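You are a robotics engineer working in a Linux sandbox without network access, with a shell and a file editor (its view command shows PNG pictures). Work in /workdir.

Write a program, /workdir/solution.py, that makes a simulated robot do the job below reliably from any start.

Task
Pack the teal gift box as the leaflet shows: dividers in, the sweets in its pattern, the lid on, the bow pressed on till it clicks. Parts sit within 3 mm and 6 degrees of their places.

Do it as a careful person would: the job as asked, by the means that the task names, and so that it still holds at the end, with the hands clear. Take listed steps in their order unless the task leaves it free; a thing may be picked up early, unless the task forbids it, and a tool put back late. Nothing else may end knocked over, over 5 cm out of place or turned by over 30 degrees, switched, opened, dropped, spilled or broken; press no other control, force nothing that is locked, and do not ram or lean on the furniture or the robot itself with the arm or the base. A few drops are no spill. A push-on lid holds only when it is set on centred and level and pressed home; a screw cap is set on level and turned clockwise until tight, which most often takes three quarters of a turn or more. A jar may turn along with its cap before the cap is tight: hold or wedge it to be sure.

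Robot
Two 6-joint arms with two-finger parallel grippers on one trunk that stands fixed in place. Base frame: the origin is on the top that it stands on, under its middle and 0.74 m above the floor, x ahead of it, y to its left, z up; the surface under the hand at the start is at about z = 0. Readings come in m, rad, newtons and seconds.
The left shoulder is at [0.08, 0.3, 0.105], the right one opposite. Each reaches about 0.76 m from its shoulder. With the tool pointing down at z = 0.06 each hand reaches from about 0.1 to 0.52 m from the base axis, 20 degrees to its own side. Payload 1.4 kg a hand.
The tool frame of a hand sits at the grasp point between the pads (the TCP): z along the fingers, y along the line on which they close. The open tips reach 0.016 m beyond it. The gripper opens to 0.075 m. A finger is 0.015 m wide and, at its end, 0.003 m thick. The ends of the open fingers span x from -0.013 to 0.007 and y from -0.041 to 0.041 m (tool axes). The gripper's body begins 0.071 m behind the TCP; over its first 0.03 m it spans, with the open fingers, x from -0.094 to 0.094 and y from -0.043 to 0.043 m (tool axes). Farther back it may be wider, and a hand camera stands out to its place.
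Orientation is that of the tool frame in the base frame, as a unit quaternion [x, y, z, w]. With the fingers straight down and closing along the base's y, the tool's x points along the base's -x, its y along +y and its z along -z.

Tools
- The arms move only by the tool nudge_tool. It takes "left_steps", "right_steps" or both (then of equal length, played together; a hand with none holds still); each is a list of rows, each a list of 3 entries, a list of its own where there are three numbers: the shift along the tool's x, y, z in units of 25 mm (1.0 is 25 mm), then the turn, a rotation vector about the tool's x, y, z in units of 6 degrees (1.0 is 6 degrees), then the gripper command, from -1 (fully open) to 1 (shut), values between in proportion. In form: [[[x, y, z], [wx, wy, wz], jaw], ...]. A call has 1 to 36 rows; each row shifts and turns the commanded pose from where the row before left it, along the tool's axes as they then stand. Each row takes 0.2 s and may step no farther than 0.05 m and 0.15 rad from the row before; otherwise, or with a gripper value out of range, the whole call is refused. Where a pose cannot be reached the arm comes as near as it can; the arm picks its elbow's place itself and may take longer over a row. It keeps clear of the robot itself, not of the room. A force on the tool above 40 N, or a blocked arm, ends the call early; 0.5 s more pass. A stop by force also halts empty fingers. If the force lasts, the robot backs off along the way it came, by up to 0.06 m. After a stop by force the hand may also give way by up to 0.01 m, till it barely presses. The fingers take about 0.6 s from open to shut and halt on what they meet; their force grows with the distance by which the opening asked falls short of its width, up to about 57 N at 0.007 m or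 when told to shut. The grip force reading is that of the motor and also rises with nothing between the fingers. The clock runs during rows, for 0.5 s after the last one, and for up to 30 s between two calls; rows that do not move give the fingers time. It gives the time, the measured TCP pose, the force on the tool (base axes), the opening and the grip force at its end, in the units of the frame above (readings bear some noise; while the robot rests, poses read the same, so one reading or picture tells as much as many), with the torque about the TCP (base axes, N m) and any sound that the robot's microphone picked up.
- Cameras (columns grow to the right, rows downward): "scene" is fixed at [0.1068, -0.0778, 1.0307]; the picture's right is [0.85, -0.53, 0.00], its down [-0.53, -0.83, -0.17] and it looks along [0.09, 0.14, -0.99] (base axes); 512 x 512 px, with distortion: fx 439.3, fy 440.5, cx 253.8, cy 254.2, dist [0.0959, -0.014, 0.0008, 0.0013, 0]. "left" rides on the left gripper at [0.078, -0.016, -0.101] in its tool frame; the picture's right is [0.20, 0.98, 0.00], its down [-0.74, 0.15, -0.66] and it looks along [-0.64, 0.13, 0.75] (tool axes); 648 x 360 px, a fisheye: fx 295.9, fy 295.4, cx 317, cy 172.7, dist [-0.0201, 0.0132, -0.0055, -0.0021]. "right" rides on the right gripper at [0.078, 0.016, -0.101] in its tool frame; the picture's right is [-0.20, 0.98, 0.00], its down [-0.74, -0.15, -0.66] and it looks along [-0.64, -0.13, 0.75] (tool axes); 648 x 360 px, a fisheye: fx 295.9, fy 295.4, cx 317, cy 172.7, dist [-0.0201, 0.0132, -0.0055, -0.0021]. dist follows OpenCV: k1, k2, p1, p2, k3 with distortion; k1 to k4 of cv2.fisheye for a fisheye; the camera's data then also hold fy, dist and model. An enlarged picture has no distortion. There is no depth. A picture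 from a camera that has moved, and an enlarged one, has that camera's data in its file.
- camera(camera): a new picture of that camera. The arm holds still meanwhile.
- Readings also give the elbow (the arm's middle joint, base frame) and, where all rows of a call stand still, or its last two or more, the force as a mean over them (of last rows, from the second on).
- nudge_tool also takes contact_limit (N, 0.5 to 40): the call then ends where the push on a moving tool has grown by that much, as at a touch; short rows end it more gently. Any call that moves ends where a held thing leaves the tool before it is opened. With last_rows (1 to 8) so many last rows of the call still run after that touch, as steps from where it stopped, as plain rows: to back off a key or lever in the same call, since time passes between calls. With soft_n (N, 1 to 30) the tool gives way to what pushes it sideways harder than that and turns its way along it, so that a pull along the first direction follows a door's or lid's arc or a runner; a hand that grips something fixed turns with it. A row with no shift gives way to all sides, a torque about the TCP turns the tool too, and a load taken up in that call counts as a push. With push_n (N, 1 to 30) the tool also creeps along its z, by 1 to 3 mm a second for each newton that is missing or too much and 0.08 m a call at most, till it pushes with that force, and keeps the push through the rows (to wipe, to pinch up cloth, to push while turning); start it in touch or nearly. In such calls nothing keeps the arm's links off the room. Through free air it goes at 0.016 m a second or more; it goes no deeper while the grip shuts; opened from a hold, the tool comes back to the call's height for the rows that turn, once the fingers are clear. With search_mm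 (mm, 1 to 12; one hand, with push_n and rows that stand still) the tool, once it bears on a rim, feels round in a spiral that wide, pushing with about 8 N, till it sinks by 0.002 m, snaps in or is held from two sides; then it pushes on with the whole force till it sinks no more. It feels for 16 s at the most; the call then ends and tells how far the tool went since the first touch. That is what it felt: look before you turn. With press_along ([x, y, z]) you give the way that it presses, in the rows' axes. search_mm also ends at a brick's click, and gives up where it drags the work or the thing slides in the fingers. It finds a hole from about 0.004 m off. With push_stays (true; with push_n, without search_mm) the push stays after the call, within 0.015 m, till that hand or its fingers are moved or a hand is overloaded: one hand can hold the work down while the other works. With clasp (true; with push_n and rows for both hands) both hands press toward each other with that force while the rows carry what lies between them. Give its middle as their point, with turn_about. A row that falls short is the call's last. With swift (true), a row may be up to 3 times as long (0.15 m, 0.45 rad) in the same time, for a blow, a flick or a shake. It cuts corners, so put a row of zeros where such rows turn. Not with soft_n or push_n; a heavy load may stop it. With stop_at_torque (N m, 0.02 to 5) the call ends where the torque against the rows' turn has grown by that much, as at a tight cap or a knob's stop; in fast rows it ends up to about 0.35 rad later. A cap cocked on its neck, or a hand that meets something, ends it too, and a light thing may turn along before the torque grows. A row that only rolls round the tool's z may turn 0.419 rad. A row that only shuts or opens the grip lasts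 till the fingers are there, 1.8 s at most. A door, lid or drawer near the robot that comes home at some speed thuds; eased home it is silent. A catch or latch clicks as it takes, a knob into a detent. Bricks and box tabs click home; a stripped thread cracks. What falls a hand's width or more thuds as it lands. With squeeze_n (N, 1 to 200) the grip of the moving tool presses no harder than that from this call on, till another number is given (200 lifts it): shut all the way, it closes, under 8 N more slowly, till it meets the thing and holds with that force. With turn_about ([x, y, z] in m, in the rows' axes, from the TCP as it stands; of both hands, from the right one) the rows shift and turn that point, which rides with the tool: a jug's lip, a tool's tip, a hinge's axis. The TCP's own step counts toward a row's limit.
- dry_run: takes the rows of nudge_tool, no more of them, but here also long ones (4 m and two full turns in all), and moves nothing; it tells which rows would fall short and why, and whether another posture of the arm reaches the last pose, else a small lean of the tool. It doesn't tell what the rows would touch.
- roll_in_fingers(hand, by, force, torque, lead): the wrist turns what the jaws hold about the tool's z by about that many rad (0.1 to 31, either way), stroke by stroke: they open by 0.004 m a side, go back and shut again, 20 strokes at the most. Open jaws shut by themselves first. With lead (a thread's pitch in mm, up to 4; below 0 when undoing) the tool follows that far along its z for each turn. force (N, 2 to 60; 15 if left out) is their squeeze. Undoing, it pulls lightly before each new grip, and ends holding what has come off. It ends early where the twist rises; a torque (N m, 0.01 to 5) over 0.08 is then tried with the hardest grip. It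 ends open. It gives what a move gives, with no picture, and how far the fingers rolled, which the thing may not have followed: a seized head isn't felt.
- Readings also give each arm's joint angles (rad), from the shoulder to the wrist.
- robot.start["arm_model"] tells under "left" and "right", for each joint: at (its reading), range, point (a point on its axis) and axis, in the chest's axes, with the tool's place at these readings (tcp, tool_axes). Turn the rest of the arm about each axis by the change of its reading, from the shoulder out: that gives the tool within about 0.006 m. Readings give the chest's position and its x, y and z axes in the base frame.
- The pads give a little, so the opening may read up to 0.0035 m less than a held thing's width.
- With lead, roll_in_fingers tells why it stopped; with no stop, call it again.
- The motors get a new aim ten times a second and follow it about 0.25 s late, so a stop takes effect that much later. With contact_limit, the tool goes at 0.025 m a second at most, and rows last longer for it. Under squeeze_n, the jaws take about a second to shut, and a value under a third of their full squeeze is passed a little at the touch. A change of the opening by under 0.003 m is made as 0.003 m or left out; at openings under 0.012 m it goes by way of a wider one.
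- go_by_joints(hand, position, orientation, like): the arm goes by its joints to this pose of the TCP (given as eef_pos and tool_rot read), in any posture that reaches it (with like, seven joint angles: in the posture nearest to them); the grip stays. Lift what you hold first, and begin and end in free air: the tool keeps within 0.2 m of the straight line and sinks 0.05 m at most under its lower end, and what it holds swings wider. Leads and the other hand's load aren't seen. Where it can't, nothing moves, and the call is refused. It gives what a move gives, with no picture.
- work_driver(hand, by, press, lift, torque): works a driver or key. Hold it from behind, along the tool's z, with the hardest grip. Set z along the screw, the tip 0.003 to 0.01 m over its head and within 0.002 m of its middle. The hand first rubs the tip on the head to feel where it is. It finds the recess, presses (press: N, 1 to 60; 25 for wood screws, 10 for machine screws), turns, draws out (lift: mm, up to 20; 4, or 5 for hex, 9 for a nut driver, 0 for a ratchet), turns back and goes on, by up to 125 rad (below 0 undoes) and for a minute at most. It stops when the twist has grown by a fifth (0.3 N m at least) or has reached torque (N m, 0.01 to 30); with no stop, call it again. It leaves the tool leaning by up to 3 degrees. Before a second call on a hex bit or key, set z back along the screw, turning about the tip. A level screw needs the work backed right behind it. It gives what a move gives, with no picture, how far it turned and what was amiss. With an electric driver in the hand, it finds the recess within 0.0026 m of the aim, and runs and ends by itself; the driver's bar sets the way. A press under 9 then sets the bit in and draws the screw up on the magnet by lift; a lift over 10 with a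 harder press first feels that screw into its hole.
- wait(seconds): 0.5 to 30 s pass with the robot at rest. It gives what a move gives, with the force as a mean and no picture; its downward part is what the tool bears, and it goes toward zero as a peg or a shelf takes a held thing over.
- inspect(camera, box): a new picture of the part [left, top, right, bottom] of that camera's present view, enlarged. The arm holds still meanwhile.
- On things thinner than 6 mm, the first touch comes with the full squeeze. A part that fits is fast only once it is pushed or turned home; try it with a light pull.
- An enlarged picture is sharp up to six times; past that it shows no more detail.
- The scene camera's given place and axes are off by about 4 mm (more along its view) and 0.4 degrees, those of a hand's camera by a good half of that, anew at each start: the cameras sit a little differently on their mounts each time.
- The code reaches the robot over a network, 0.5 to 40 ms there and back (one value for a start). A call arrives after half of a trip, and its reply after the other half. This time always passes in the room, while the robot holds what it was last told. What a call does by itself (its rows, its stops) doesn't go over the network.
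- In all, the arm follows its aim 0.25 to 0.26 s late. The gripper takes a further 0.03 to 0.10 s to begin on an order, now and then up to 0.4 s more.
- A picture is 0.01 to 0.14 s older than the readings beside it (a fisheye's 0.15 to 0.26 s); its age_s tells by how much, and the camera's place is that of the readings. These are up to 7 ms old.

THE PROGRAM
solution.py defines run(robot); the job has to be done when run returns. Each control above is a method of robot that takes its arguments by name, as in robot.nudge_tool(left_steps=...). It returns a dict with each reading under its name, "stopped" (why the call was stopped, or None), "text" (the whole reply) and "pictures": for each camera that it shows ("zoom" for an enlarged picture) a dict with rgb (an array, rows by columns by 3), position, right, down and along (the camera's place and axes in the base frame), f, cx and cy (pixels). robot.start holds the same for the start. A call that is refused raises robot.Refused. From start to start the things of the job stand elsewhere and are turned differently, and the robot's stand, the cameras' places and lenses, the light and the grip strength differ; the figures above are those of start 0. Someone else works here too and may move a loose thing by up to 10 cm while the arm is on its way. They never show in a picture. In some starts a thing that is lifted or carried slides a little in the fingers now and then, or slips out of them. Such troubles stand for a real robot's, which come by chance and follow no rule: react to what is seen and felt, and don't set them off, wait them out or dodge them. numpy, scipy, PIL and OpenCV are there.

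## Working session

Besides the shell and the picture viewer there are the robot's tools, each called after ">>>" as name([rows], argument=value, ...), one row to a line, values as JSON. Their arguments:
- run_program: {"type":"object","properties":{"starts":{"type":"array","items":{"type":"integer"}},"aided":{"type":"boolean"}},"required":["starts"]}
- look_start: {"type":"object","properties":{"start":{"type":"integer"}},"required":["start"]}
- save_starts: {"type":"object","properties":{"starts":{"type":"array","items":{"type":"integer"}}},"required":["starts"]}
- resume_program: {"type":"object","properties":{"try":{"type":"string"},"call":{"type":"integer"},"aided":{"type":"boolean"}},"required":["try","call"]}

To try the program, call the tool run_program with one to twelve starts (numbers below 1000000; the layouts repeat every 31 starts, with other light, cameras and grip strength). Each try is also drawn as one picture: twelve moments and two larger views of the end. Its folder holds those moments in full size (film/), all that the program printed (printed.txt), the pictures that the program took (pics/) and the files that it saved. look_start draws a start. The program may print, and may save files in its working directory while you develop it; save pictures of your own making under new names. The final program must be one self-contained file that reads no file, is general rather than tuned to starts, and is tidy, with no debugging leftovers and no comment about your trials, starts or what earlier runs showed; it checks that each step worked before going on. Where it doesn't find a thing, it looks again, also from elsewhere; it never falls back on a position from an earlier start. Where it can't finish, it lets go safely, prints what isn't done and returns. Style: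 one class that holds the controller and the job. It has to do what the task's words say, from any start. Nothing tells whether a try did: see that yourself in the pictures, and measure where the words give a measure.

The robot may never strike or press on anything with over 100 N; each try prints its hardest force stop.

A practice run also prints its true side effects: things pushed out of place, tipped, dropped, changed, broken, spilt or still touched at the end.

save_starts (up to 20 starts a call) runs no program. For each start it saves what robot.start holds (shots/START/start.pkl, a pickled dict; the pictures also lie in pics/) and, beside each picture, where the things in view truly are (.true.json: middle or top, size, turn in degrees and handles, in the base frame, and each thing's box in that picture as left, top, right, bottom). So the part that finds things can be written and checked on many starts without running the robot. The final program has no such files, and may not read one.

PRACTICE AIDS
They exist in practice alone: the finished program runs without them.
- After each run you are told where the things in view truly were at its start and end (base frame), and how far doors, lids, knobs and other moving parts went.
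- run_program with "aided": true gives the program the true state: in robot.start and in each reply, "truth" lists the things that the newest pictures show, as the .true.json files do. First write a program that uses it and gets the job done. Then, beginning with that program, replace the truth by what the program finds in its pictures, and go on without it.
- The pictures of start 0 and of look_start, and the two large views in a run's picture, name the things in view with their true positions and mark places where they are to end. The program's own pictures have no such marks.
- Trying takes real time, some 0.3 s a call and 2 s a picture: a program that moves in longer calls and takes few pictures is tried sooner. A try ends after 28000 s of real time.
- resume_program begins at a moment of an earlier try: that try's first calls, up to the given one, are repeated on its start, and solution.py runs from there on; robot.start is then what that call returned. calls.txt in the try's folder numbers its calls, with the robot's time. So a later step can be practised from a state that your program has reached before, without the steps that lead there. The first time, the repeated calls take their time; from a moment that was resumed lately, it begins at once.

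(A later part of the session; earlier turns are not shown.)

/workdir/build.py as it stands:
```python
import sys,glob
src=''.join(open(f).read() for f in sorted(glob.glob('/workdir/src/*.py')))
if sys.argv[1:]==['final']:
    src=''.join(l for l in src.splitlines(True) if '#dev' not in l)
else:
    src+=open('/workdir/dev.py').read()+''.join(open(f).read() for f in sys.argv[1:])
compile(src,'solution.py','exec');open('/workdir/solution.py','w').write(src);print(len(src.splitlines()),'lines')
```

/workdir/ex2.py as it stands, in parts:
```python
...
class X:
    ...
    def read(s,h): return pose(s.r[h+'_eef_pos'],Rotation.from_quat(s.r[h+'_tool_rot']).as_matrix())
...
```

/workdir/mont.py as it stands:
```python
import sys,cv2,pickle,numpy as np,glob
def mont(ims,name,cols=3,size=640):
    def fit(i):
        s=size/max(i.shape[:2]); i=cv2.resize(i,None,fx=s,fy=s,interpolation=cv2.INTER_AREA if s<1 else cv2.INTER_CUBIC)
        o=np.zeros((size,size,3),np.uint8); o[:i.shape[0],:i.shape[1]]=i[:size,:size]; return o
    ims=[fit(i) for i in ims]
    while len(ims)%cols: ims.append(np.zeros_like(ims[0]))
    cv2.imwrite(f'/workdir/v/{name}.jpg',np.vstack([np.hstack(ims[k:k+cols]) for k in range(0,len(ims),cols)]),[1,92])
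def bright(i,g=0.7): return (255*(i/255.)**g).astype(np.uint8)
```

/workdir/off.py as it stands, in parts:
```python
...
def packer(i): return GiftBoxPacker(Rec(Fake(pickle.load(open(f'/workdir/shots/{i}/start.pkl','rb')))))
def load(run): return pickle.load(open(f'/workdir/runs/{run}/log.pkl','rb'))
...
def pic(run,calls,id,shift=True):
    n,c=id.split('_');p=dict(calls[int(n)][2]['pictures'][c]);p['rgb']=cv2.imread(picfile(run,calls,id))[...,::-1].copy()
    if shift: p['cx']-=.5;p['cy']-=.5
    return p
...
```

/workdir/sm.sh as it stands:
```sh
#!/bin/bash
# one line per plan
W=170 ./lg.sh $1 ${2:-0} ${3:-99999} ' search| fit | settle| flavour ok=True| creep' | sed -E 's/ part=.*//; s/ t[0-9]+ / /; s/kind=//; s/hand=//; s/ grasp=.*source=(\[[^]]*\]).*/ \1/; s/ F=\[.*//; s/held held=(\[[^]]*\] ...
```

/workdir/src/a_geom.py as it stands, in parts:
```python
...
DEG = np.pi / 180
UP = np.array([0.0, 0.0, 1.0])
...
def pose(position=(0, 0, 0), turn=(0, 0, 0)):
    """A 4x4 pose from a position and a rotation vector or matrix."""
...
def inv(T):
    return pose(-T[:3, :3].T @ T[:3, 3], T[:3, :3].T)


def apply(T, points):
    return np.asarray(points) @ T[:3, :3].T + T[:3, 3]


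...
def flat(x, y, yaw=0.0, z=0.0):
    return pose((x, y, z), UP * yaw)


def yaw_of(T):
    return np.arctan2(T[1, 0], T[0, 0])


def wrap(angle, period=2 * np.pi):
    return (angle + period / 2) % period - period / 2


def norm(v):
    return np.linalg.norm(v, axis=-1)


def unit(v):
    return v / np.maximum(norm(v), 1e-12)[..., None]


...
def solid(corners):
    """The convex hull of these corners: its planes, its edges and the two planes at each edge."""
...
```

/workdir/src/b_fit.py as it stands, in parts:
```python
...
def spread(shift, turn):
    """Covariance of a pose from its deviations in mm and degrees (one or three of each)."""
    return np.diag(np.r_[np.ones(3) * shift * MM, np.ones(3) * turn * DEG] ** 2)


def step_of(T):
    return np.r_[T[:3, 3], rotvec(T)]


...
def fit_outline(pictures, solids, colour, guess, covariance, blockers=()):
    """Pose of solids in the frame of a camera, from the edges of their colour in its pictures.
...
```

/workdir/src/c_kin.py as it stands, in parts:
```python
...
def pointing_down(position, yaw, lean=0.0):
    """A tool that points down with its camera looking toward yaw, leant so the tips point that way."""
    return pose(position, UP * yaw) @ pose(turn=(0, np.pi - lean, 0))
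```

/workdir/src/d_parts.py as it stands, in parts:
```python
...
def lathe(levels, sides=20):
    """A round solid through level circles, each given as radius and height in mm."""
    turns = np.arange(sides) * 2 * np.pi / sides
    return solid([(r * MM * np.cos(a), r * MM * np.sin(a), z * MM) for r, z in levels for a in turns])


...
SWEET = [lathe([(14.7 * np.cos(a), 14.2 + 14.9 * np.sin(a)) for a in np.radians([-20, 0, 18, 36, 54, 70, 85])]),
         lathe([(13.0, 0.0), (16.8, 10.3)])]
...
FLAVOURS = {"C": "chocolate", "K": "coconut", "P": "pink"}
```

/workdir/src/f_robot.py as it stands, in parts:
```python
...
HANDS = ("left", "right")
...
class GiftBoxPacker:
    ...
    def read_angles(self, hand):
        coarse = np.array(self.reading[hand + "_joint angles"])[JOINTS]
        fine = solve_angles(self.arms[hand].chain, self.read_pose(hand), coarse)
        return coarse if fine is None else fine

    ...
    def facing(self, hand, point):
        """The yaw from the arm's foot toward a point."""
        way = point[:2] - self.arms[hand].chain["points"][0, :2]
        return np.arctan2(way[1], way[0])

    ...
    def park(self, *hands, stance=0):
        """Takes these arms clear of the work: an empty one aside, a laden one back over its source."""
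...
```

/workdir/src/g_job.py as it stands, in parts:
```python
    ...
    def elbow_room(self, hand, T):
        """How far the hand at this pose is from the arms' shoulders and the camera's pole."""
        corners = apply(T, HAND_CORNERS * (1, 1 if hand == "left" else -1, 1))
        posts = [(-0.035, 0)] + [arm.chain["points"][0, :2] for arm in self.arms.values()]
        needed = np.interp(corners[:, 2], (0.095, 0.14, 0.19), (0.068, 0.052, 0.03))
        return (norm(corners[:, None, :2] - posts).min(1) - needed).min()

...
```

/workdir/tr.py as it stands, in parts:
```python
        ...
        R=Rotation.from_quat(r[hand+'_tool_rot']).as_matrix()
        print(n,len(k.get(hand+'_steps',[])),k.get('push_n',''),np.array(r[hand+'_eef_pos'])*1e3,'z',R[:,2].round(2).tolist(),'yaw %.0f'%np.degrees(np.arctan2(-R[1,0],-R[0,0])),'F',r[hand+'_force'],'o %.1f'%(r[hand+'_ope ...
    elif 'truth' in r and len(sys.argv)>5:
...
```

```bash
cd /workdir && cat t39.py ev.py off.py; cat lg.sh odd.sh; ls runs | tail -30; du -sh runs; df -h . | tail -1
```

```text
exec(open('off.py').read())
np.set_printoptions(precision=1,suppress=True,linewidth=220)
import sys
A=[]
for d in sorted(glob.glob('/workdir/runs/%s_start*'%sys.argv[1])):
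    calls,notes,_=pickle.load(open(d+'/log.pkl','rb'));kind=None
    for i,(n,t,k) in enumerate(notes):
        if t=='plan': kind=k['kind']
        if t=='held': H=k['held']
        if t=='settle': S=k['miss']
        if t=='grip': G=k
        if t=='down' and 'part' not in k: D=k['miss'];nd=n;first=True
        if t=='check' and kind in FLAVOURS.values() and first:
            first=False
            h=[h for h in HANDS if h+'_steps' in calls[nd][1]][0];r=calls[nd][2]
            R=Rotation.from_quat(r[h+'_tool_rot']).as_matrix();yaw=np.arctan2(-R[1,0],-R[0,0]);F=flat(0,0,yaw)[:3,:3].T
            B=k['box'];est=B[:3,:3]@k['miss']
            # the note's miss is in the place's frame, which is the box's for sweets
            tr=calls[n][2]['truth'];b=[x for x in tr if 'box' in x['name']];tt=[np.nan]*3
            if b:
                dv=[x['centre'] for x in tr if 'divider' in x['name']];c=np.array(b[0]['centre'])
                y=yaw_of(B)+wrap(b[0]['yaw']*DEG-yaw_of(B),np.pi)*0.5
                rest=B[:3,3]
                L=[np.array(x['centre']) for x in tr if kind in x['name']];g=np.array(r[h+'_eef_pos'])
                L=[x for x in L if norm((x-g)[:2])<.03]
                if L:
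                    e=flat(0,0,y)[:3,:3].T@(L[0]-c)*1e3;tt=flat(0,0,y)[:3,:3]@np.array([e[0]%47-23.5,(e[1]+23.5)%47-23.5,0])
            rad=norm(np.array(r[h+'_eef_pos'][:2])-(0.06,.3 if h=='left' else -.3))*1e3
            lean=np.degrees(np.arccos(-R[2,2]))
            Hn=apply(H,UP*BALL)*1e3
            A.append(np.r_[int(d.split('start')[1]),n,h=='left',rad,lean,(F@-D)[:3],(F@est)[:2],(F@tt)[:2],Hn[[0,2]],G['F'],(F@-S[:3])[:2]])
A=np.array(A);np.save('A.npy',A)
P,E,T,S=A[:,5:7],A[:,8:10],A[:,10:12],A[:,15:17]
def st(n,x): print(n,'mean',np.nanmean(x,0).round(2).tolist(),'sd',np.nanstd(x,0).round(2).tolist())
print(len(A));st('hover',S);st('pred',P);st('est',E);st('true',T);st('est-pred',E-P);st('true-pred',T-P);st('true-est',T-E)
for name,col in(('rad',3),('lean',4),('z',7),('Hx',12),('Hz',13),('F',14)):
    print(name,np.corrcoef(A[:,col],(E-P)[:,0])[0,1].round(2),end=' ')
print()
for a in A[(norm(T)>2.5)|(norm(E)>2.4)]: print(a[:5].astype(int),'P',a[5:8],'E',a[8:10],'T',a[10:12],'H',a[12:14],'F',a[14])
import pickle,sys,glob,numpy as np
for d in sorted(glob.glob('/workdir/runs/%s_start*'%sys.argv[1]),key=lambda d:int(d.split('start')[1])):
    calls=pickle.load(open(d+'/log.pkl','rb'))[0]
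    T=[c[2]['truth'] for c in calls if 'truth' in c[2] and any('box' in t['name'] for t in c[2]['truth'])]
    tr=max(T[-12:][::-1],key=len);b=[t for t in tr if 'box' in t['name']][0];a=np.radians(b['yaw']);R=np.array([[np.cos(a),np.sin(a)],[-np.sin(a),np.cos(a)]])
    out=[]
    for t in tr:
        e=R@(np.array(t['centre'][:2])-b['centre'][:2])*1e3
        if 'sweet' in t['name']: out.append(np.hypot((e[0])%47-23.5,(e[1]+23.5)%47-23.5) if abs(e[0])<95 and abs(e[1])<72 else 99)
    print(d.split('start')[1],'%d:'%len(out),' '.join('%.1f'%x for x in sorted(out)[::-1][:4]),end=' | ')
print()
import pickle,cv2,sys,json,glob,numpy as np
from mont import *
exec(open('/workdir/solution.py').read())
class Fake:
    replay=1
    class Refused(Exception): pass
    def __init__(s,start): s.start=start
def packer(i): return GiftBoxPacker(Rec(Fake(pickle.load(open(f'/workdir/shots/{i}/start.pkl','rb')))))
def load(run): return pickle.load(open(f'/workdir/runs/{run}/log.pkl','rb'))
def picfile(run,calls,id):
    ids=['%03d_%s'%(i,c) for i,x in enumerate(calls) for c in sorted(x[2]['pictures'])]
    fs=sorted(glob.glob(f'/workdir/runs/{run}/pics/*.png'),key=lambda f:(int(f.split('/')[-1].split('_')[0]),f))
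    assert len(fs)==len(ids),(len(fs),len(ids))
    return fs[ids.index(id)]
def pic(run,calls,id,shift=True):
    n,c=id.split('_');p=dict(calls[int(n)][2]['pictures'][c]);p['rgb']=cv2.imread(picfile(run,calls,id))[...,::-1].copy()
    if shift: p['cx']-=.5;p['cy']-=.5
    return p
def overlay(p,T,solids,blockers=(),im=None,col=(0,255,0),s=1):
    if im is None: im=cv2.resize(bright(p['rgb'][...,::-1]),None,fx=s,fy=s,interpolation=cv2.INTER_CUBIC)
    P,N=outline(p,T,solids,blockers)
    for u in project(p,apply(T,P)): cv2.circle(im,tuple(np.round(((u+.5)*s-.5)*16).astype(int).tolist()),14,col,-1,cv2.LINE_AA,4)
    return im
def showfits(run,ns,name='a',cols=3,size=640,which=-1):
    calls,notes,_=load(run);ims={}
    for n,tag,k in notes:
        if tag=='fit' and n in ns:
            id=k['pictures'][which];p=pic(run,calls,id);S=[solid(c) for c in k['solids']];B=[solid(c) for c in k['blockers']]
            im=overlay(p,k['guess'],S,B,ims.get(id),(255,80,0));ims[id]=overlay(p,k['fit']['pose'],S,B,im)
    for id,im in ims.items(): cv2.putText(im,id,(5,20),0,.7,(255,255,255),2)
    mont(list(ims.values()),name,cols,size)
def showpics(run,ns,name='a',cols=3,size=640):
    ims=[];calls=load(run)[0]
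    for n in ns:
        for c in calls[n][2]['pictures']:
            im=bright(cv2.imread(picfile(run,calls,'%03d_%s'%(n,c))));cv2.putText(im,str(n),(5,20),0,.7,(255,255,255),2);ims.append(im)
    mont(ims,name,cols,size)
def jpic(run,id):
    p=json.load(open(f'/workdir/runs/{run}/pics/{id}.json'));p['rgb']=cv2.imread(f'/workdir/runs/{run}/pics/{id}.png')[...,::-1].copy();p['cx']-=.5;p['cy']-=.5;return p
def getfit(run,n,colour=None,i=-1):
    calls,notes,_=load(run);k=[k for m,tag,k in notes if m==n and tag=='fit' and colour in(None,k['colour'])][i]
    return k,[pic(run,calls,id) for id in k['pictures']],[solid(c) for c in k['solids']],[solid(c) for c in k['blockers']]
def zoomfit(run,n,colour=None,s=3,i=-1,T=None,S=None):
    k,P,S0,B=getfit(run,n,colour,i);p=P[-1];T=k['fit']['pose'] if T is None else T;S=S or S0
    im=overlay(p,T,S,B,s=s);u=project(p,apply(T,outline(p,T,S,B)[0]))
    if not len(u): return im
    c=(u.min(0)+u.max(0))/2;h=max(np.ptp(u,axis=0).max()/2+15,40)
    return cv2.getRectSubPix(im,(int(2*h*s),)*2,tuple((c*s).tolist()))
#!/bin/bash
# lg.sh run from to : compact log
awk -v a=${2:-0} -v b=${3:-99999} '$1>=a && $1<=b' runs/$1/log.txt | sed -E 's/ sd \[.*//; s/[0-9]+_(zoom|left|right) //; s/ +/ /g; s/\[ /[/g; s/ \]/]/g' | grep -vE "${4:-NOTHING}" | cut -c1-${W:-200}
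#!/bin/bash
# only the plans that did not go straight through
for s in "${@:2}"; do echo == $s; WW=3000 ./sm.sh $1_start$s | sed -E "s/stopped why=None text=\['[a-z]+ hand out of reach, approached as far as the arm can: row [0-9]+ \(row [0-9]+: ([^;]*);[^|]*/REACH \1/g; s/stopped why=stopped in row ([0-9]+) \([a-z]+ hand\): the held thing left[^|]*/SLIP\1/g; s/ text=\[[^|]*//g; s/\|pushing[^|]*//g" | grep -vE "^[0-9]+ [a-z]+[^|]*\|D[^|]*\|G[^|]*\|H[^|]*\|D[^|]*\|((P|SOUND|snap)[^|]*\|)*C[^|]*$|^\|calibrated sighted=6[^|]*$|^$" | sed -E 's/ T\[[^]]*\]//g; s/D\[[^] ]* [^] ]* ([^]]*)\]/D\1/g' | cut -c1-${WW:-260}; done
020_start41
020_start46
020_start53
020_start55
020_start61
021_start31
021_start38
021_start46
021_start55
022_start46
023_start62
023_start63
023_start64
023_start66
023_start72
023_start74
023_start76
023_start80
024_start101
024_start102
024_start104
024_start62
024_start63
024_start64
024_start74
024_start76
024_start80
024_start96
024_start98
024_start99
5.8G	runs
/dev/vda        252G  7.2G   74G   9% /
```

```bash
cd /workdir && W=170 bash lg.sh 024_start63 250 330 'zzz' | head -80
```

```text
251 t470 fit teal share 0.99 n 444 d [0.1 -0.1 -0.3] [0. -0.2 0.]
252 t470 fit rough share 0.93 n 54 d [0.1 -0. -0.] [0. -0.1 0.]
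252 t470 settle miss=[-1.1 0.9 1. -0.1 0.1 0.2] error=1.609
255 t474 fit teal share 0.98 n 428 d [-0.1 -0.1 -0.3] [0.1 0.1 -0.1]
256 t474 fit rough share 0.88 n 52 d [-0.1 -0.1 0.1] [-0.1 -0. -0.]
256 t474 settle miss=[0. -1.3 -3.7 -0.2 0.1 0.] error=2.042
259 t477 fit teal share 0.98 n 440 d [-0.2 0.1 0.2] [-0.1 0.1 -0.]
260 t477 fit rough share 0.93 n 54 d [0.1 0. -0.] [-0. -0.1 0.]
260 t477 settle miss=[-0.2 0.3 2.5 0.1 -0.2 -0.2] error=0.88
260 t477 held held=[1.6 -0.3 31.1] [-0. -170.6 -0.1] opening=26.6
261 t480 creep miss=[0.8 0. -0.]
262 t480 down miss=[0.8 0. 0.7] F=[0.1, -1.1, -1.0]
267 t487 fit teal share 0.98 n 461 d [0.2 -0.1 -0.] [-0.1 -0. 0.1]
268 t487 fit rough share 0.76 n 56 d [-1.7 -0.7 0.1] [0. -0. 0.]
268 t487 flavour ok=True rgb=[23. 14.5 10. 122.]
268 t487 check miss=[-1.8 0.1 0.] tilt=0.01 est [68.7 47.1 5.] true [67.2 47. 20.]
268 t487 search name=chocolate looks=2 found=[[219.0, -386.0], [194.0, -208.0]]
268 t487 plan kind=chocolate hand=right cost=0.088 grasp=[-0. 0. 31.8] [0. 180. 0.] source=[218.5 -386. 4.] [0. 0. -45.] index=0
271 t499 fit rough share 0.92 n 96 d [-2.1 -4.1 -0.7] [-0.3 -0.3 -0.]
271 t499 flavour ok=True rgb=[26.1 16.7 11.6 107.]
273 t502 fit rough share 0.86 n 81 d [-0.2 -0.6 0.4] [-0.1 -0. 0.]
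273 t502 flavour ok=True rgb=[21. 12.5 8.2 104.]
273 t502 settle miss=[-0.3 -0.8 0. -0.1 0.1 -0.2] error=0.852
274 t504 creep miss=[-0. -0. -0.1]
275 t505 down miss=[0.3 -0.4 -0.3] part=[214.3 -387.1 4.] [-0. -0. -45.] F=[2.0, 0.6, 0.1]
276 t507 grip opening=26.2 F=6.1 held=[-0.2 0. 0.3] [0. -0.3 0.]
281 t519 fit teal share 0.91 n 202 d [-1.3 -0.1 0.2] [0.1 0.4 0.1]
282 t519 fit rough share 0.76 n 45 d [0.3 -0.2 0.] [-0. -0.1 0.]
285 t523 fit teal share 0.90 n 227 d [0. 0.5 -0.1] [0.2 0.2 0.1]
286 t523 fit rough share 0.95 n 56 d [0. -0.1 -0.] [0. -0.1 0.]
286 t523 settle miss=[-1.2 0.7 -1.7 -0.3 0.1 0.4] error=1.73
289 t526 fit teal share 0.91 n 233 d [-0.1 -0.2 -0.1] [0.1 0.1 -0.1]
290 t526 fit rough share 0.98 n 58 d [-0. -0.1 0.1] [-0. -0.1 0.]
290 t526 settle miss=[0.9 -0.2 0.2 -0.2 0.1 0.1] error=0.932
290 t526 held held=[-0.6 -0.2 32.1] [0. 179.6 0.] opening=26.2
291 t529 creep miss=[-1.3 -0.5 -1.2]
292 t530 creep miss=[-0.9 0.2 1.2]
293 t530 down miss=[-1. 0.7 1.5] F=[-2.1, -2.3, -1.2]
298 t536 fit teal share 0.93 n 321 d [-0.3 0.6 0.1] [-0.2 -0. 0.]
299 t536 fit rough share 0.71 n 66 d [-0.2 0.8 -0.2] [0.1 -0. -0.]
299 t536 flavour ok=True rgb=[31. 20.2 14.5 128.]
299 t536 check miss=[-1. -0.2 -0.1] tilt=0.012 est [-71.5 -47.2 4.9] true [-71.1 -47.4 20.]
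299 t536 search name=chocolate looks=2 found=[[194.0, -208.0]]
299 t536 plan kind=chocolate hand=right cost=0.608 grasp=[-5.1 0. 30.9] [0. 161. 0.] source=[194. -207.5 4.] [0. 0. 0.] index=0
302 t546 fit rough share 0.90 n 95 d [-1.5 1.6 0.7] [0.4 -0.4 -0.]
302 t546 flavour ok=True rgb=[28.9 18.6 13.6 132.]
304 t551 fit rough share 0.92 n 95 d [-0. -0. 0.5] [0.1 -0.4 -0.]
304 t551 flavour ok=True rgb=[30.5 18.9 13.6 125.]
304 t551 settle miss=[-2.1 -0.2 -0.2 0.1 0.3 0.2] error=2.164
306 t554 fit rough share 0.88 n 90 d [-0.2 0.2 0.1] [0. -0.3 -0.]
306 t554 flavour ok=True rgb=[29.4 18.4 13.3 123.]
306 t554 settle miss=[-0.3 0.8 -0.1 -0. -0.3 -0.2] error=0.841
307 t556 creep miss=[-0.7 -0.7 0.2]
308 t556 down miss=[-0.7 -0.3 0.6] part=[191.7 -206.7 4.1] [0. -0. -0.] F=[-3.2, -2.5, -3.0]
309 t559 grip opening=26.6 F=6.8 held=[0.7 0. -0.7] [0. -0.3 0.]
314 t570 fit teal share 0.92 n 380 d [-2.3 -0.9 0.4] [0. 0.3 0.1]
315 t570 fit rough share 0.94 n 59 d [1.3 -0.2 -0.5] [0. -0.1 0.]
318 t573 fit teal share 0.93 n 370 d [0.4 -0.2 -0.4] [0. -0.3 -0.]
319 t573 fit rough share 0.87 n 55 d [-0.2 -0.1 0.1] [-0. -0. -0.]
319 t573 settle miss=[0.6 0.2 0.7 0.1 -0.1 -0.] error=0.807
319 t573 held held=[4.8 -0.2 31.] [0. -161.3 0.] opening=26.6
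320 t576 creep miss=[0.2 -0.3 -1.3]
321 t577 creep miss=[-0. -0.4 -0.8]
322 t578 creep miss=[0.2 -0.5 -0.6]
323 t578 down miss=[0.5 -0.4 0.6] F=[-0.7, -1.5, -0.4]
328 t584 fit teal share 0.94 n 407 d [-0.3 0.4 -0.3] [0.1 -0.2 0.2]
329 t584 fit rough share 0.89 n 66 d [-0.8 0.2 0.1] [-0. -0. 0.]
329 t584 flavour ok=True rgb=[20.2 12.5 8. 111.]
329 t584 check miss=[-0.5 0.7 0.] tilt=0.006 est [70. -46.3 5.] true [68.3 -46.2 20.]
329 t584 search name=coconut looks=2 found=[[269.0, -318.0], [278.0, -380.0], [260.0, -258.0], [252.0, -198.0]]
329 t584 plan kind=coconut hand=right cost=0.036 grasp=[-0. 0. 31.8] [0. 180. 0.] source=[260.5 -258. 4.] [0. 0. 15.] index=0
```

```bash
cd /workdir && cat > t40.py <<'E'
exec(open('off.py').read())
np.set_printoptions(precision=2,suppress=True,linewidth=220)
A=[];Z=[]
for d in sorted(glob.glob('/workdir/runs/024_start*')):
    calls,notes,_=pickle.load(open(d+'/log.pkl','rb'));kind=None
    for i,(n,t,k) in enumerate(notes):
        if t=='plan': kind=k['kind']
        if t=='check' and kind in('long','short'):
            h=calls[n][1]['camera'];r=calls[n][2]
            R=Rotation.from_quat(r[h+'_tool_rot']).as_matrix();f=unit(-R[:2,0])
            ac=k['box'][:2,1] if kind=='long' else -k['box'][:2,0]
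            A.append([f@ac,k['miss'][1],k['miss'][2]])
        if t=='held' and kind in FLAVOURS.values(): H=k['held']
        if t=='grip' and kind in FLAVOURS.values(): Z.append(k['held'][:3,3]*1e3)
A=np.array(A);s=np.sign(A[:,0]);print(len(A),np.abs(A[:,0]).mean(),(A[:,1]*s).mean(),(A[:,1]*s).std(),A[:,2].mean(),A[:,2].std())
print([t for t in calls[0][2]['truth'] if 'sweet' in t['name'] or 'box' in t['name']][:3])
E
python t40.py; python t39.py 024 | head -9
```

```text
144
hover mean [-0.02, -0.01] sd [0.54, 0.49]
pred mean [0.29, 0.2] sd [0.83, 0.79]
est mean [0.24, 0.16] sd [1.1, 0.72]
true mean [-0.54, 0.3] sd [1.18, 0.89]
est-pred mean [-0.05, -0.04] sd [0.8, 0.62]
true-pred mean [-0.83, 0.06] sd [0.97, 0.87]
true-est mean [-0.73, 0.11] sd [0.64, 0.55]
rad 0.02 lean 0.1 z 0.43 Hx 0.42 Hz -0.16 F 0.02 Traceback (most recent call last):
  File "/workdir/t40.py", line 10, in <module>
    R=Rotation.from_quat(r[h+'_tool_rot']).as_matrix();f=unit(-R[:2,0])
                         ~^^^^^^^^^^^^^^^
KeyError: 'left_tool_rot'
```

```bash
cd /workdir && sed -i "s/h=calls\[n\]\[1\]\['camera'\];r=calls\[n\]\[2\]/h=calls[n][1]['camera'];r=[c[2] for c in calls[:n] if h+'_tool_rot' in c[2]][-1]/" t40.py && python t40.py
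```

```text
60 0.8915726797868648 -0.40119426322316964 0.4334419844810939 1.5850112215457748 0.8709830088093884
[{'name': 'teal gift box', 'centre': [0.232, -0.031, 0.013], 'size': [0.203, 0.156, 0.026], 'yaw': -105.0, 'tilt': 0, 'foot_top_z': [0.0, 0.026]}, {'name': 'chocolate sweet', 'centre': [0.177, -0.235, 0.019], 'size': [0.033, 0.033, 0.029], 'yaw': -88.0, 'tilt': 0, 'foot_top_z': [0.004, 0.033]}, {'name': 'chocolate sweet', 'centre': [0.18, -0.295, 0.019], 'size': [0.033, 0.033, 0.029], 'yaw': -51.0, 'tilt': 0, 'foot_top_z': [0.004, 0.033]}]
```

```bash
cd /workdir && cat t34.py | head -40; cat bx0.py | head -50; python - <<'E'
import pickle
calls=pickle.load(open('/workdir/runs/024_start63/log.pkl','rb'))[0]
tr=[c[2]['truth'] for c in calls if 'truth' in c[2]]
for t in tr[-40]: print(t['name'],t['centre'],t['foot_top_z'],t['size'])
E
```

```text
exec(open('off.py').read())
np.set_printoptions(precision=1,suppress=True,linewidth=220)
import sys
for s in sys.argv[2:]:
    calls,notes,_=load('%s_start%s'%(sys.argv[1],s));kind=None
    for i,(n,t,k) in enumerate(notes):
        if t=='plan': kind=k['kind']
        if t=='held' and kind in('long','short'):
            tr=calls[n][2].get('truth');m,_,d=next(x for x in notes[i:] if x[1]=='down')
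            b=[x for x in tr if 'box' in x['name']];v=[x for x in tr if kind in x['name'] and x['centre'][2]>.03]
            if not(b and v): continue
            B=flat(*b[0]['centre'][:2],b[0]['yaw']*DEG)
            if abs(wrap(yaw_of(B)-yaw_of(k['box'])))>2: B=B@flat(0,0,np.pi)
            e=apply(inv(B),v[0]['centre'])*1e3;ax=0 if kind=='long' else 1
            h=[h for h in HANDS if h+'_steps' in calls[m][1]][0]
            R=lambda j:Rotation.from_quat(next(c[2][h+'_tool_rot'] for c in calls[j::-1] if h+'_tool_rot' in c[2])).as_matrix()
            w=B[:3,:3].T@rotvec(R(m)@R(n).T)/DEG
            st=[x for x in notes[:i] if x[1]=='settle'][-1][2]['miss']
            print(s,n,kind,h[0],'true along %.1f'%e[ax],'(est %.1f)'%-(B[:3,:3].T@st[:3])[ax],'across %.1f'%wrap(e[1-ax]+23.5*(kind=='long'),47),'Dz %.1f'%d['miss'][2],'Dalong %.1f'%-(B[:3,:3].T@d['miss'])[ax],'+end rises %.1f'%(w[0] if ax else -w[1]),'H',k['held'][:3,3][[0,2]]*1e3,'%.1f'%np.degrees(np.arcsin(k['held'][2,0])))
exec(open('src/a_geom.py').read())
import pickle
np.set_printoptions(precision=2,suppress=True,linewidth=170)
def groups(run):
    am,log=pickle.load(open(f'runs/{run}/log.pkl','rb'))
    G=[];new=True
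    for e in log:
        if e[0]=='pic':
            e[2]['cx']-=.5;e[2]['cy']-=.5
            if new: G.append([])
            G[-1].append(e);new=False
        else: new=True
    return am,G
def draw(pic,T,segs,im=None,col=(0,0,255),s=1):
    if im is None: im=cv2.resize((255*(pic['rgb'][...,::-1]/255.)**0.7).astype(np.uint8),None,fx=s,fy=s,interpolation=cv2.INTER_CUBIC)
    for a,b in segs:
        P=apply(T,np.linspace(a,b,30)); uv=project(pic,P)
        if np.abs(uv).max()<2e4: cv2.polylines(im,[np.round(((uv+.5)*s-.5)*16).astype(np.int32)],False,col,1,cv2.LINE_AA,4)
    return im
def rect(a,b,z):
    c=np.array([[a,b,z],[-a,b,z],[-a,-b,z],[a,-b,z]])*MM
    return [(c[i],c[(i+1)%4]) for i in range(4)]
exec(open('src/b_fit.py').read())
def ring(a,b,z): return [(sx*a*MM,sy*b*MM,z*MM) for sx in(-1,1) for sy in(-1,1)]
def show(pic,T,solids,im=None,blockers=(),s=1,col=(0,0,255)):
    if im is None: im=draw(pic,T,[],s=s)
    P,N=outline(pic,T,solids,blockers)
    for u in project(pic,apply(T,P)): cv2.circle(im,tuple(np.round(((u+.5)*s-.5)*16).astype(int).tolist()),12,col,-1,cv2.LINE_AA,4)
    return im
from scipy.spatial import cKDTree
def toolpose(r,h): return pose(r[h+'_eef_pos'],Rotation.from_quat(r[h+'_tool_rot']).as_matrix())
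def geofit(items,make,x0,sig,colour,reaches,verbose=True):
    """items: list of dict(pics=[(pic,extra)],T,cov); make(x,extra)->solids. joint fit of x and poses"""
    x=np.array(x0,float);n=len(x)
    for it in items: it.setdefault('T0',it['T'].copy())
    for reach in reaches:
        H=np.diag(1/np.array(sig,float)**2);g=H@(np.array(x0)-x);back=[];allm=[]
        for it in items:
            A=[];Bm=[];m=[]
            for pic,extra in it['pics']:
                S=make(x,extra);bl=pic.get('bl',())
                P,N=outline(pic,it['T'],S,bl,5.)
                if len(P)<3: continue
                px=project(pic,apply(it['T'],P));off=find_edges(pic,colour,px,N,reach*max(1,pic['f']/700));ok=np.isfinite(off)
                P,N,px,off=P[ok],N[ok],px[ok],off[ok]
                if len(P)<3: continue
                Jx=[]
                for k in range(n):
                    xx=x.copy();xx[k]+=0.05
                    P2,N2=outline(pic,it['T'],make(xx,extra),(),1.5,1.);p2=project(pic,apply(it['T'],P2));d,i=cKDTree(p2).query(px)
teal gift box [0.172, 0.078, 0.013] [0.0, 0.026] [0.203, 0.156, 0.026]
long divider [0.149, 0.08, 0.014] [0.005, 0.023] [0.184, 0.003, 0.018]
long divider [0.196, 0.076, 0.014] [0.005, 0.023] [0.184, 0.003, 0.018]
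short divider [0.168, 0.031, 0.014] [0.005, 0.023] [0.137, 0.003, 0.018]
short divider [0.172, 0.078, 0.014] [0.005, 0.023] [0.137, 0.003, 0.018]
short divider [0.176, 0.124, 0.014] [0.005, 0.023] [0.137, 0.003, 0.018]
chocolate sweet [0.224, 0.142, 0.02] [0.005, 0.034] [0.033, 0.033, 0.029]
chocolate sweet [0.118, 0.011, 0.02] [0.005, 0.034] [0.033, 0.033, 0.029]
chocolate sweet [0.131, 0.149, 0.02] [0.005, 0.034] [0.033, 0.033, 0.029]
chocolate sweet [0.213, 0.003, 0.02] [0.005, 0.034] [0.033, 0.033, 0.029]
coconut sweet [0.221, 0.097, 0.02] [0.005, 0.034] [0.033, 0.033, 0.029]
coconut sweet [0.124, 0.06, 0.02] [0.005, 0.034] [0.033, 0.033, 0.029]
coconut sweet [0.165, 0.008, 0.02] [0.005, 0.034] [0.033, 0.033, 0.029]
coconut sweet [0.178, 0.146, 0.02] [0.005, 0.034] [0.033, 0.033, 0.029]
pink sweet [0.127, 0.106, 0.02] [0.005, 0.034] [0.033, 0.033, 0.029]
pink sweet [0.169, 0.054, 0.02] [0.005, 0.034] [0.033, 0.033, 0.029]
```

```bash
cd /workdir && cat > t41.py <<'E'
exec(open('off.py').read())
np.set_printoptions(precision=2,suppress=True,linewidth=220)
import sys
A={}
for dd in sorted(glob.glob('/workdir/runs/%s_start*'%sys.argv[1])):
    calls,notes,_=pickle.load(open(dd+'/log.pkl','rb'));kind=None
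    for i,(n,t,k) in enumerate(notes):
        if t=='plan': kind=k['kind']
        if t=='held' and kind not in('lid','bow'):
            tr=calls[n][2].get('truth');m,_,d=next(x for x in notes[i:] if x[1]=='down')
            b=[x for x in tr if 'box' in x['name']];v=[x for x in tr if kind in x['name'] and x['centre'][2]>.03]
            if not(b and v): continue
            B=flat(*b[0]['centre'][:2],b[0]['yaw']*DEG)
            if abs(wrap(yaw_of(B)-yaw_of(k['box'])))>2: B=B@flat(0,0,np.pi)
            e=apply(inv(B),v[0]['centre'])*1e3
            h=[h for h in HANDS if h+'_steps' in calls[m][1]][0]
            R=Rotation.from_quat(next(c[2][h+'_tool_rot'] for c in calls[n::-1] if h+'_tool_rot' in c[2])).as_matrix()
            st=[x for x in notes[:i] if x[1]=='settle'][-1][2]['miss']
            if kind=='long': nom=np.array([0,23.5*np.sign(e[1]),5+27+9])
            elif kind=='short': nom=np.array([47*round(e[0]/47),0,5+27+9])
            else: nom=np.array([47*np.floor(e[0]/47)+23.5,47*round(e[1]/47),5+26+14.7])
            F=flat(0,0,np.arctan2(-R[1,0],-R[0,0]))[:3,:3].T
            A.setdefault(kind if kind in('long','short') else 'sweet',[]).append(F@(B[:3,:3]@(e-nom)+st[:3]))
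for k,a in A.items(): a=np.array(a);print(k,len(a),'true-est fwd,side,z',np.median(a,0),a.mean(0),a.std(0))
E
python t41.py 024; python t41.py 023
```

```text
long 25 true-est fwd,side,z [ 0.18 -0.41 -0.32] [ 0.31 -0.31 -0.44] [0.63 0.43 0.56]
short 39 true-est fwd,side,z [ 0.42 -0.13 -1.2 ] [ 0.33 -0.18 -1.27] [0.58 0.76 0.53]
sweet 159 true-est fwd,side,z [-1.03 -0.14  0.15] [-1.05 -0.07 -0.03] [0.85 0.77 1.66]
long 15 true-est fwd,side,z [ 0.67 -0.28 -0.46] [ 0.51 -0.36 -0.5 ] [0.56 0.58 0.61]
short 31 true-est fwd,side,z [ 0.66 -0.25 -1.05] [ 0.99 -0.05 -1.01] [2.36 0.74 0.71]
sweet 48 true-est fwd,side,z [-0.97 -0.15 -0.06] [-1.12 -0.08  0.13] [1.31 0.53 1.6 ]
```

```bash
cd /workdir && sed -i "s/A.setdefault(kind if kind in('long','short') else 'sweet',\[\])/A.setdefault(kind,[])/" t41.py && python t41.py 024 | tail -3
cat > t42.py <<'E'
exec(open('off.py').read())
np.set_printoptions(precision=2,suppress=True,linewidth=220)
def sweet(r,rz,zc,cr=16.8,cz=10.3): return [lathe([(r*np.cos(a),zc+rz*np.sin(a)) for a in np.radians([-20,0,18,36,54,70,85])]),lathe([(13.0,0.0),(cr,cz)])]
M={'old':SWEET,'a':sweet(14.85,15.05,14.9),'b':sweet(14.7,14.9,15.1),'c':sweet(14.85,15.05,14.9,17.0,11.2)}
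R={}
for s in (63,64,80,99,101):
    run='024_start%d'%s;calls,notes,_=load(run);kind=None
    for i,(n,t,k) in enumerate(notes):
        if t=='plan': kind=k['kind']
        if t=='fit': last=k
        if t=='down' and 'part' in k: t='pick'
        if t in('held','check','pick') and kind in FLAVOURS.values():
            k2=last;P=[pic(run,calls,id) for id in k2['pictures']];B=[solid(c) for c in k2['blockers']]
            g=k2['fit']['pose'];f=unit(np.r_[g[:3,:3].T[:2]@g[:3,3],0]);F=np.array([f,np.cross(UP,f),UP])
            cov=spread((3,3,3 if t=='held' else .4),.2);o={}
            for m,S in M.items():
                r=fit_outline(P,S,'rough',g,cov,B);o[m]=np.r_[F@step_of(inv(g)@r.pose)[:3]*1e3,r.share]
            for m in M: R.setdefault((t,m),[]).append(np.r_[(o[m]-o['old'])[:3],o[m][3]])
for k,a in sorted(R.items()): a=np.array(a);print(k,len(a),np.median(a,0),a.mean(0)[3:],a.std(0))
E
time python t42.py
```

```text
chocolate 85 true-est fwd,side,z [-1.2  -0.51  1.02] [-1.22 -0.3   0.87] [0.6  0.76 0.71]
coconut 52 true-est fwd,side,z [-0.77  0.18 -0.77] [-0.93  0.2  -1.23] [1.07 0.72 2.05]
pink 22 true-est fwd,side,z [-0.69  0.27 -0.68] [-0.66  0.17 -0.65] [0.91 0.67 1.03]
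('check', 'a') 62 [-0.38  0.01 -0.26  0.84] [0.81] [0.23 0.06 0.14 0.09]
('check', 'b') 62 [-0.3   0.   -0.24  0.85] [0.82] [0.25 0.05 0.13 0.09]
('check', 'c') 62 [-0.37 -0.   -0.31  0.89] [0.85] [0.22 0.07 0.13 0.1 ]
('check', 'old') 62 [0.   0.   0.   0.89] [0.85] [0.   0.   0.   0.11]
('held', 'a') 60 [ 0.99 -0.01 -2.04  0.89] [0.87] [0.54 0.15 1.36 0.1 ]
('held', 'b') 60 [ 0.94 -0.01 -1.96  0.89] [0.87] [0.5  0.15 1.31 0.1 ]
('held', 'c') 60 [ 0.98  0.   -2.02  0.88] [0.87] [0.49 0.14 1.29 0.1 ]
('held', 'old') 60 [0.   0.   0.   0.87] [0.87] [0.   0.   0.   0.11]
('pick', 'a') 64 [ 0.02  0.   -0.51  0.91] [0.89] [0.25 0.06 0.22 0.08]
('pick', 'b') 64 [ 0.03 -0.   -0.43  0.91] [0.89] [0.21 0.04 0.19 0.08]
('pick', 'c') 64 [ 0.02  0.01 -0.59  0.91] [0.88] [0.29 0.08 0.23 0.09]
('pick', 'old') 64 [0.   0.   0.   0.93] [0.91] [0.   0.   0.   0.09]
real	1m21.160s
user	2m37.312s
sys	0m0.755s
```

```bash
cd /workdir && grep -n "stopped" runs/024_start96/log.txt | cut -c1-420 | head -4; grep -n "stopped" runs/024_start62/log.txt | cut -c1-420 | head; grep -c stopped runs/024_start*/log.txt; WW=200 bash odd.sh 024 96 74 | head -40
```

```text
214:269 t493 stopped why=None text=["right hand out of reach, approached as far as the arm can: row 6 (row 6: the arm would meet the robot's body; short by 0.004 m and 0.0 rad)"]
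225:283 t507 stopped why=None text=["right hand out of reach, approached as far as the arm can: row 7 (row 7: the arm would meet the robot's body; short by 0.004 m and 0.0 rad)"]
236:297 t521 stopped why=None text=["right hand out of reach, approached as far as the arm can: row 7 (row 7: the arm would meet the robot's body; short by 0.004 m and 0.0 rad)"]
244:307 t532 stopped why=None text=["right hand out of reach, approached as far as the arm can: row 7 (row 7: the arm would meet the robot's body; short by 0.004 m and 0.0 rad)"]
286:362 t706 stopped why=None text=["left hand out of reach, approached as far as the arm can: row 3 (row 3: the arm would meet the robot's body; short by 0.004 m and 0.0 rad)"]
runs/024_start101/log.txt:0
runs/024_start102/log.txt:0
runs/024_start104/log.txt:0
runs/024_start62/log.txt:1
runs/024_start63/log.txt:0
runs/024_start64/log.txt:0
runs/024_start74/log.txt:0
runs/024_start76/log.txt:1
runs/024_start80/log.txt:0
runs/024_start96/log.txt:37
runs/024_start98/log.txt:6
runs/024_start99/log.txt:0
== 96
133 short left 0.263 [280.7 245.3 8.]|D1.9|G2.0|H[-7.5 -0.1 20.2]|D-19.7|H[-7.7 -0.1 20.4]|D-3.9|C[-2.3 -1.3 3.9] 0.6
176 short left 0.293 [308.5 266.5 8.]|D-0.4|G2.0|H[-8.8 -0.1 23.3]|D-20.3|H[-8.9 -0.1 23.2]|D-3.2|C[1.7 0.5 2.5] 0.2
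238 chocolate right 0.132 [349.5 -250. 4.]|D0.5|G26.2|H[0.3 -0.4 30.9]|stopped why=None|D-5.9|H[0.3 -0.4 30.9]|stopped why=None|D-5.8|H[0.2 -0.4 30.9]|stopped why=None|D-5.8|H[0.2 -0.4 30.9]|stopped w
340 chocolate right 0.133 [349. -252.5 4.]|D0.|G26.2|H[0.7 -0.3 31.6]|stopped why=None|D-5.4|H[0.8 -0.4 31.5]|stopped why=None|D-6.8|H[0.8 -0.3 31.5]|stopped why=None|D-6.6|H[0.8 -0.3 31.4]|stopped wh
426 chocolate right 0.134 [358. -432. 4.]|D1.3|G26.5|H[-0.7 -0.4 30.4]|stopped why=None|D-6.3|H[-0.5 -0.4 30.2]|stopped why=None|D-7.5|H[-0.6 -0.4 30.2]|stopped why=None|D-7.6|H[-0.6 -0.4 30.2]|stoppe
515 chocolate right 0.125 [355.5 -372. 4.]|D-0.8|G27.2|H[1.8 -0.3 32.5]|stopped why=None|D-4.9|H[1.9 -0.3 32.3]|stopped why=None|D-5.4|H[2. -0.3 32.3]|stopped why=None|stopped why=None|stopped why=Non
601 chocolate right 0.134 [356.5 -431. 4.]|D-0.9|G26.5|H[-0.4 -0.3 32.2]|stopped why=None|D-4.8|H[-0.4 -0.3 32.2]|stopped why=None|D-4.7|H[-0.5 -0.3 32.2]|stopped why=None|D-6.1|H[-0.4 -0.3 32.1]|stop
687 chocolate right 0.134 [358.2 -430.6 4.]|D-0.2|G26.5|H[0.2 -0.3 31.2]|stopped why=None|D-5.8|~part 0.474|H[0.3 -0.4 31.]|stopped why=None|D-5.5|~part 0.632|H[0.4 -0.4 30.8]|stopped why=None|D-6.9|H
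784 chocolate right 0.125 [357.5 -372. 4.]|D0.3|G27.2|H[1.4 -0.3 31.3]|stopped why=None|D-6.5|H[1.4 -0.3 31.2]|stopped why=None|D-6.3|H[1.4 -0.3 31.2]|stopped why=None|D-7.8|H[1.3 -0.3 31.3]|stopped w
1077 coconut right 0.025 [416. -369.5 4.]|D4.|G31.6|D-0.6|G26.2|H[0.1 -0.2 34.9]|D0.4|C[-0.2 0.1 0.3] 0.0
1222 pink right 0.279 [477.5 -368.5 4.]|D0.9|G26.2|H[-0.7 -0.1 29.8]|D-1.6|C[-2.8 -0.4 0.1] 0.0|C[-4.2 -0.2 0.7] 0.0
1362 lid right 1.311 [469.5 1.5 0.]|D-1.7|G17.0|H[18.9 -0.2 53.9]|D-13.1|~part 0.545|H[24.4 -0.6 50.7]|D-0.7|P[-0.3 0.8 -0.7] F=-1.5 False|C[0.2 -0.7 0.5] 0.0
== 74
432 coconut right 0.732 [326. -146.5 4.]|D1.2|G26.2|H[1.3 -0.1 24.6]|D-7.1|H[1.2 -0.1 24.3]|D-7.|H[0.9 -0. 24.1]|D-7.4|H[1.1 -0. 24.4]|D-7.1|FAIL ('right', 0)
546 coconut left 1.755 [326.7 -146.9 4.]|D3.4|G31.4|D3.|G29.6|D0.3|G26.2|H[6.9 0.2 33.]|D-0.4|C[-0.7 0.3 0.2] 0.0
682 pink right 1.532 [384. -159. 4.]|D0.3|G26.6|H[1.3 -0.4 26.]|D-6.7|H[1. -0.4 25.9]|D-9.7|FAIL ('right', 0)
766 pink right 8.237 [383.8 -160.3 4.]|D-1.|G26.5|H[7.3 -0.3 30.8]|D-1.6|C[-2.9 1.4 0.3] 0.0|C[-2.1 1.5 0.5] 0.0
838 lid left 2.236 [482.5 203. 0.]|D-0.7|G16.8|H[8. -0.2 56.1]|D-0.4|P[-0.4 0.1 -0.4] F=-1.5 False|C[0.2 0.4 0.2] 0.0|FAIL None|FAIL None|FAIL None|FAIL None|FAIL None|FAIL None
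```

```bash
cd /workdir && cat > t43.py <<'E'
exec(open('off.py').read())
np.set_printoptions(precision=2,suppress=True,linewidth=220)
for run,ns in (('024_start96',(268,269,283,361,455)),('024_start62',(361,362))):
    calls,notes,_=load(run);p=packer(int(run.split('start')[1])%31)
    for n in ns:
        c=calls[n]
        hs=[h for h in HANDS if h+'_steps' in c[1]]
        if not hs: continue
        h=hs[0];r=c[2];T=pose(r[h+'_eef_pos'],Rotation.from_quat(r[h+'_tool_rot']).as_matrix())
        foot=p.arms[h].chain['points'][0]
        print(run,n,h,'pos',T[:3,3]*1e3,'rad %.0f'%(norm(T[:2,3]-foot[:2])*1e3),'facing %.0f'%(p.facing(h,T[:3,3])/DEG),'yaw %.0f'%(wrap(yaw_of(T)+np.pi)/DEG),'lean %.0f'%np.degrees(np.arccos(-T[2,2])),r[h+'_joint angles'],'room %.0f'%(p.elbow_room(h,T)*1e3),r['text'][r['text'].find('row'):][:0])
E
python t43.py; W=190 bash lg.sh 024_start74 432 500 'fit|flavour' | head -30
```

```text
024_start96 269 right pos [ 95.8 -67.6  45.1] rad 235 facing 81 yaw 148 lean 1 [1.562, -0.009, 0.0, 2.155, 0.997, 1.546, -1.019] room 40 
024_start96 283 right pos [ 96.2 -67.1  44.9] rad 236 facing 81 yaw 148 lean 1 [1.559, -0.005, 0.0, 2.154, 0.995, 1.546, -1.021] room 40 
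024_start62 362 left pos [106.1  57.7  51.1] rad 247 facing -79 yaw -143 lean 3 [1.503, 0.024, 0.0, 2.093, 1.018, 1.525, -1.0] room 34 
432 t759 check miss=[0.9 0.4 0.3] tilt=0.014 est [71.4 0.4 5.3] true [70.9 0.5 20.]
432 t759 search name=coconut looks=3 found=[[326.0, -146.0]]
432 t759 plan kind=coconut hand=right cost=0.732 grasp=[-7.2 0. 30.1] [0. 153. 0.] source=[326. -146.5 4.] [0. 0. 30.] index=0
438 t783 settle miss=[0.2 -0. 0.5 -0.1 -0.3 -0.1] error=0.278
439 t785 creep miss=[-0.4 -0. 1.3]
440 t785 down miss=[-0.6 0.6 1.2] part=[321.8 -149. 3.9] [0. -0. 30.] F=[-0.9, -1.8, -0.4]
441 t788 grip opening=26.2 F=6.5 held=[-0.2 0. -1.2] [0. 0.1 0.]
459 t813 settle miss=[0.8 0.6 -1.3 -0.3 -0. -0.] error=1.251
463 t816 settle miss=[-0.5 0. -2.5 -0. 0.1 0.1] error=0.991
463 t816 held held=[1.3 -0.1 24.6] [0. -152.8 0.1] opening=26.2
464 t819 creep miss=[-0.8 -4.2 -7.1]
465 t820 down miss=[-0.9 -4.3 -7.1] F=[-1.1, -6.0, -1.2]
474 t828 settle miss=[0.4 -2.2 -3. -0.4 0.2 -0.3] error=2.85
478 t832 settle miss=[-1.2 0.1 -0.9 0. -0.1 -0.1] error=1.434
482 t835 settle miss=[0.7 -0.3 1. 0.2 -0. -0.1] error=0.992
482 t835 held held=[1.2 -0.1 24.3] [0. -152.8 0.1] opening=26.2
483 t838 creep miss=[-0.8 -2.7 -6.7]
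484 t839 creep miss=[-0.6 -2.8 -6.8]
485 t840 creep miss=[-0.8 -2.7 -6.3]
487 t842 down miss=[-1.9 -3.4 -7.] F=[0.0, 5.2, 0.9]
496 t850 settle miss=[1. -0.3 -0.9 0.1 -0.1 -0.4] error=1.199
500 t854 settle miss=[0.4 -1.6 -0.3 -0.3 -0.1 0.1] error=1.733
```

```bash
cd /workdir && grep -l dry_run e*.py; cat $(grep -l dry_run e*.py | tail -1); cat t24.py | head -30
```

```text
e10.py

def experiment(p):
    R=p.robot._r;hand='left';arm=p.arms[hand];foot=arm.chain['points'][0];res=[]
    p.park('right')
    def row(A,B):
        s=step_of(inv(A)@B);return [(s[:3]/0.025).tolist(),(s[3:]/(6*DEG)).tolist(),0.0]
    rs=np.arange(0.21,0.04,-0.005)[:33]
    def scan(key,P,roll):
        Ts=[arm.command,P(0.25,roll/2),P(0.25,roll)]+[P(r,roll) for r in rs]
        try: r=R.dry_run(left_steps=[row(A,B) for A,B in zip(Ts,Ts[1:])])
        except Exception as e: r={'text':'REF '+str(e)}
        res.append(key+(r['text'],))
    for bearing in (-25,5,30):
      for lean in (0,-10,-20):
        for z in (0.032,0.06,0.09):
          for roll in (-50,-40,0,10,20,30,40,50,65):
            b=bearing*DEG
            scan((bearing,lean,z,roll),lambda r,rl: pointing_down((foot[0]+r*np.cos(b),foot[1]+r*np.sin(b),z),b+rl*DEG,lean*DEG),roll)
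    for y in (0,40):
      for z in (0.032,0.09):
        for roll in (-150,-120,-90,-60,-30,0,20):
            scan((1000+y,0,z,roll),lambda r,rl: pointing_down((r,y*MM,z),rl*DEG),roll)
    pickle.dump(res,open('map.pkl','wb'))
exec(open('off.py').read())
import re
res=pickle.load(open('runs/018_start38/map.pkl','rb'));calls=load('018_start38')[0]
p=packer(7);ch=p.arms['left'].chain;foot=ch['points'][0]
rs=np.arange(0.21,0.04,-0.005)[:33];D=[]
for b,l,z,roll,t in res:
    m=re.search(r'\(row (\d+): ([^;]*);',t)
    if m and 'body' in m[2] and int(m[1])>=3:
        r=rs[int(m[1])-3]+0.0025;bb=b*DEG
        T=pointing_down((foot[0]+r*np.cos(bb),foot[1]+r*np.sin(bb),z),bb+roll*DEG,l*DEG)
        a=solve_angles(ch,T)
        if a is None: continue
        _,P,A=forward(ch,a);D.append(((b,l,z,roll,r),T,P,A))
print(len(D))
def rim(w,cx,cy,cw):
    pts=[]
    for lo,hi in (((-60,-w,-42),(14,w,-70)),((50,cy-cw,-87),(cx,cy+cw,-130))):
        C=np.array(list(itertools.product(*zip(lo,hi))))*MM
        pts+=[np.linspace(a,b,9) for a,b in itertools.combinations(C,2) if (a!=b).sum()==1]
    return np.concatenate(pts)
def f(x):
    H=rim(*x[:4]);o=[]
    for _,T,P,A in D:
        Q=apply(T,H)/MM;u=unit(T[:2,3]-P[0,:2]);c=P[0,:2]/MM+u*(x[4]-x[6]*np.maximum(0,Q[:,2:]-x[7]))
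        o.append((norm(Q[:,:2]-c)-x[5]).min())
    return np.array(o)
x0=np.array([70,97,-16,20,15,40,0.7,120.])
r=optimize.least_squares(lambda x:np.r_[f(x),0.1*(x-x0)],x0,loss='soft_l1',f_scale=3,diff_step=1e-2)
e=f(r.x);print(r.x.round(2).tolist(),e.std(),np.percentile(e,[0,5,50,95,100]))
print([(D[i][0][:4],int(e[i])) for i in np.argsort(-e)[:14]]);print([(D[i][0][:4],int(e[i])) for i in np.argsort(e)[:8]])
```

```bash
cd /workdir && cat > e11.py <<'E'

def experiment(p):
    R=p.robot._r;hand='left';arm=p.arms[hand];res=[]
    p.park('right')
    def row(A,B):
        s=step_of(inv(A)@B);return [(s[:3]/0.025).tolist(),(s[3:]/(6*DEG)).tolist(),0.0]
    rs=np.arange(0.22,0.04,-0.005)[:33]
    for bearing in (-25,0,20,35,50,65):
      for z in (0.036,0.05,0.07):
        for yaw in (-175,-150,-120,-90,-60,-30,0):
            b=bearing*DEG
            P=lambda r,y:pointing_down((r*np.cos(b),r*np.sin(b),z),y*DEG)
            Ts=[arm.command,pointing_down((0.25,0.1,0.1),yaw/2*DEG),P(0.225,yaw)]+[P(r,yaw) for r in rs]
            try: r=R.dry_run(left_steps=[row(A,B) for A,B in zip(Ts,Ts[1:])])
            except Exception as e: r={'text':'REF '+str(e)}
            res.append((bearing,z,yaw,r['text']))
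    pickle.dump(res,open('map.pkl','wb'))
E
python build.py e11.py
```

```text
1694 lines
```

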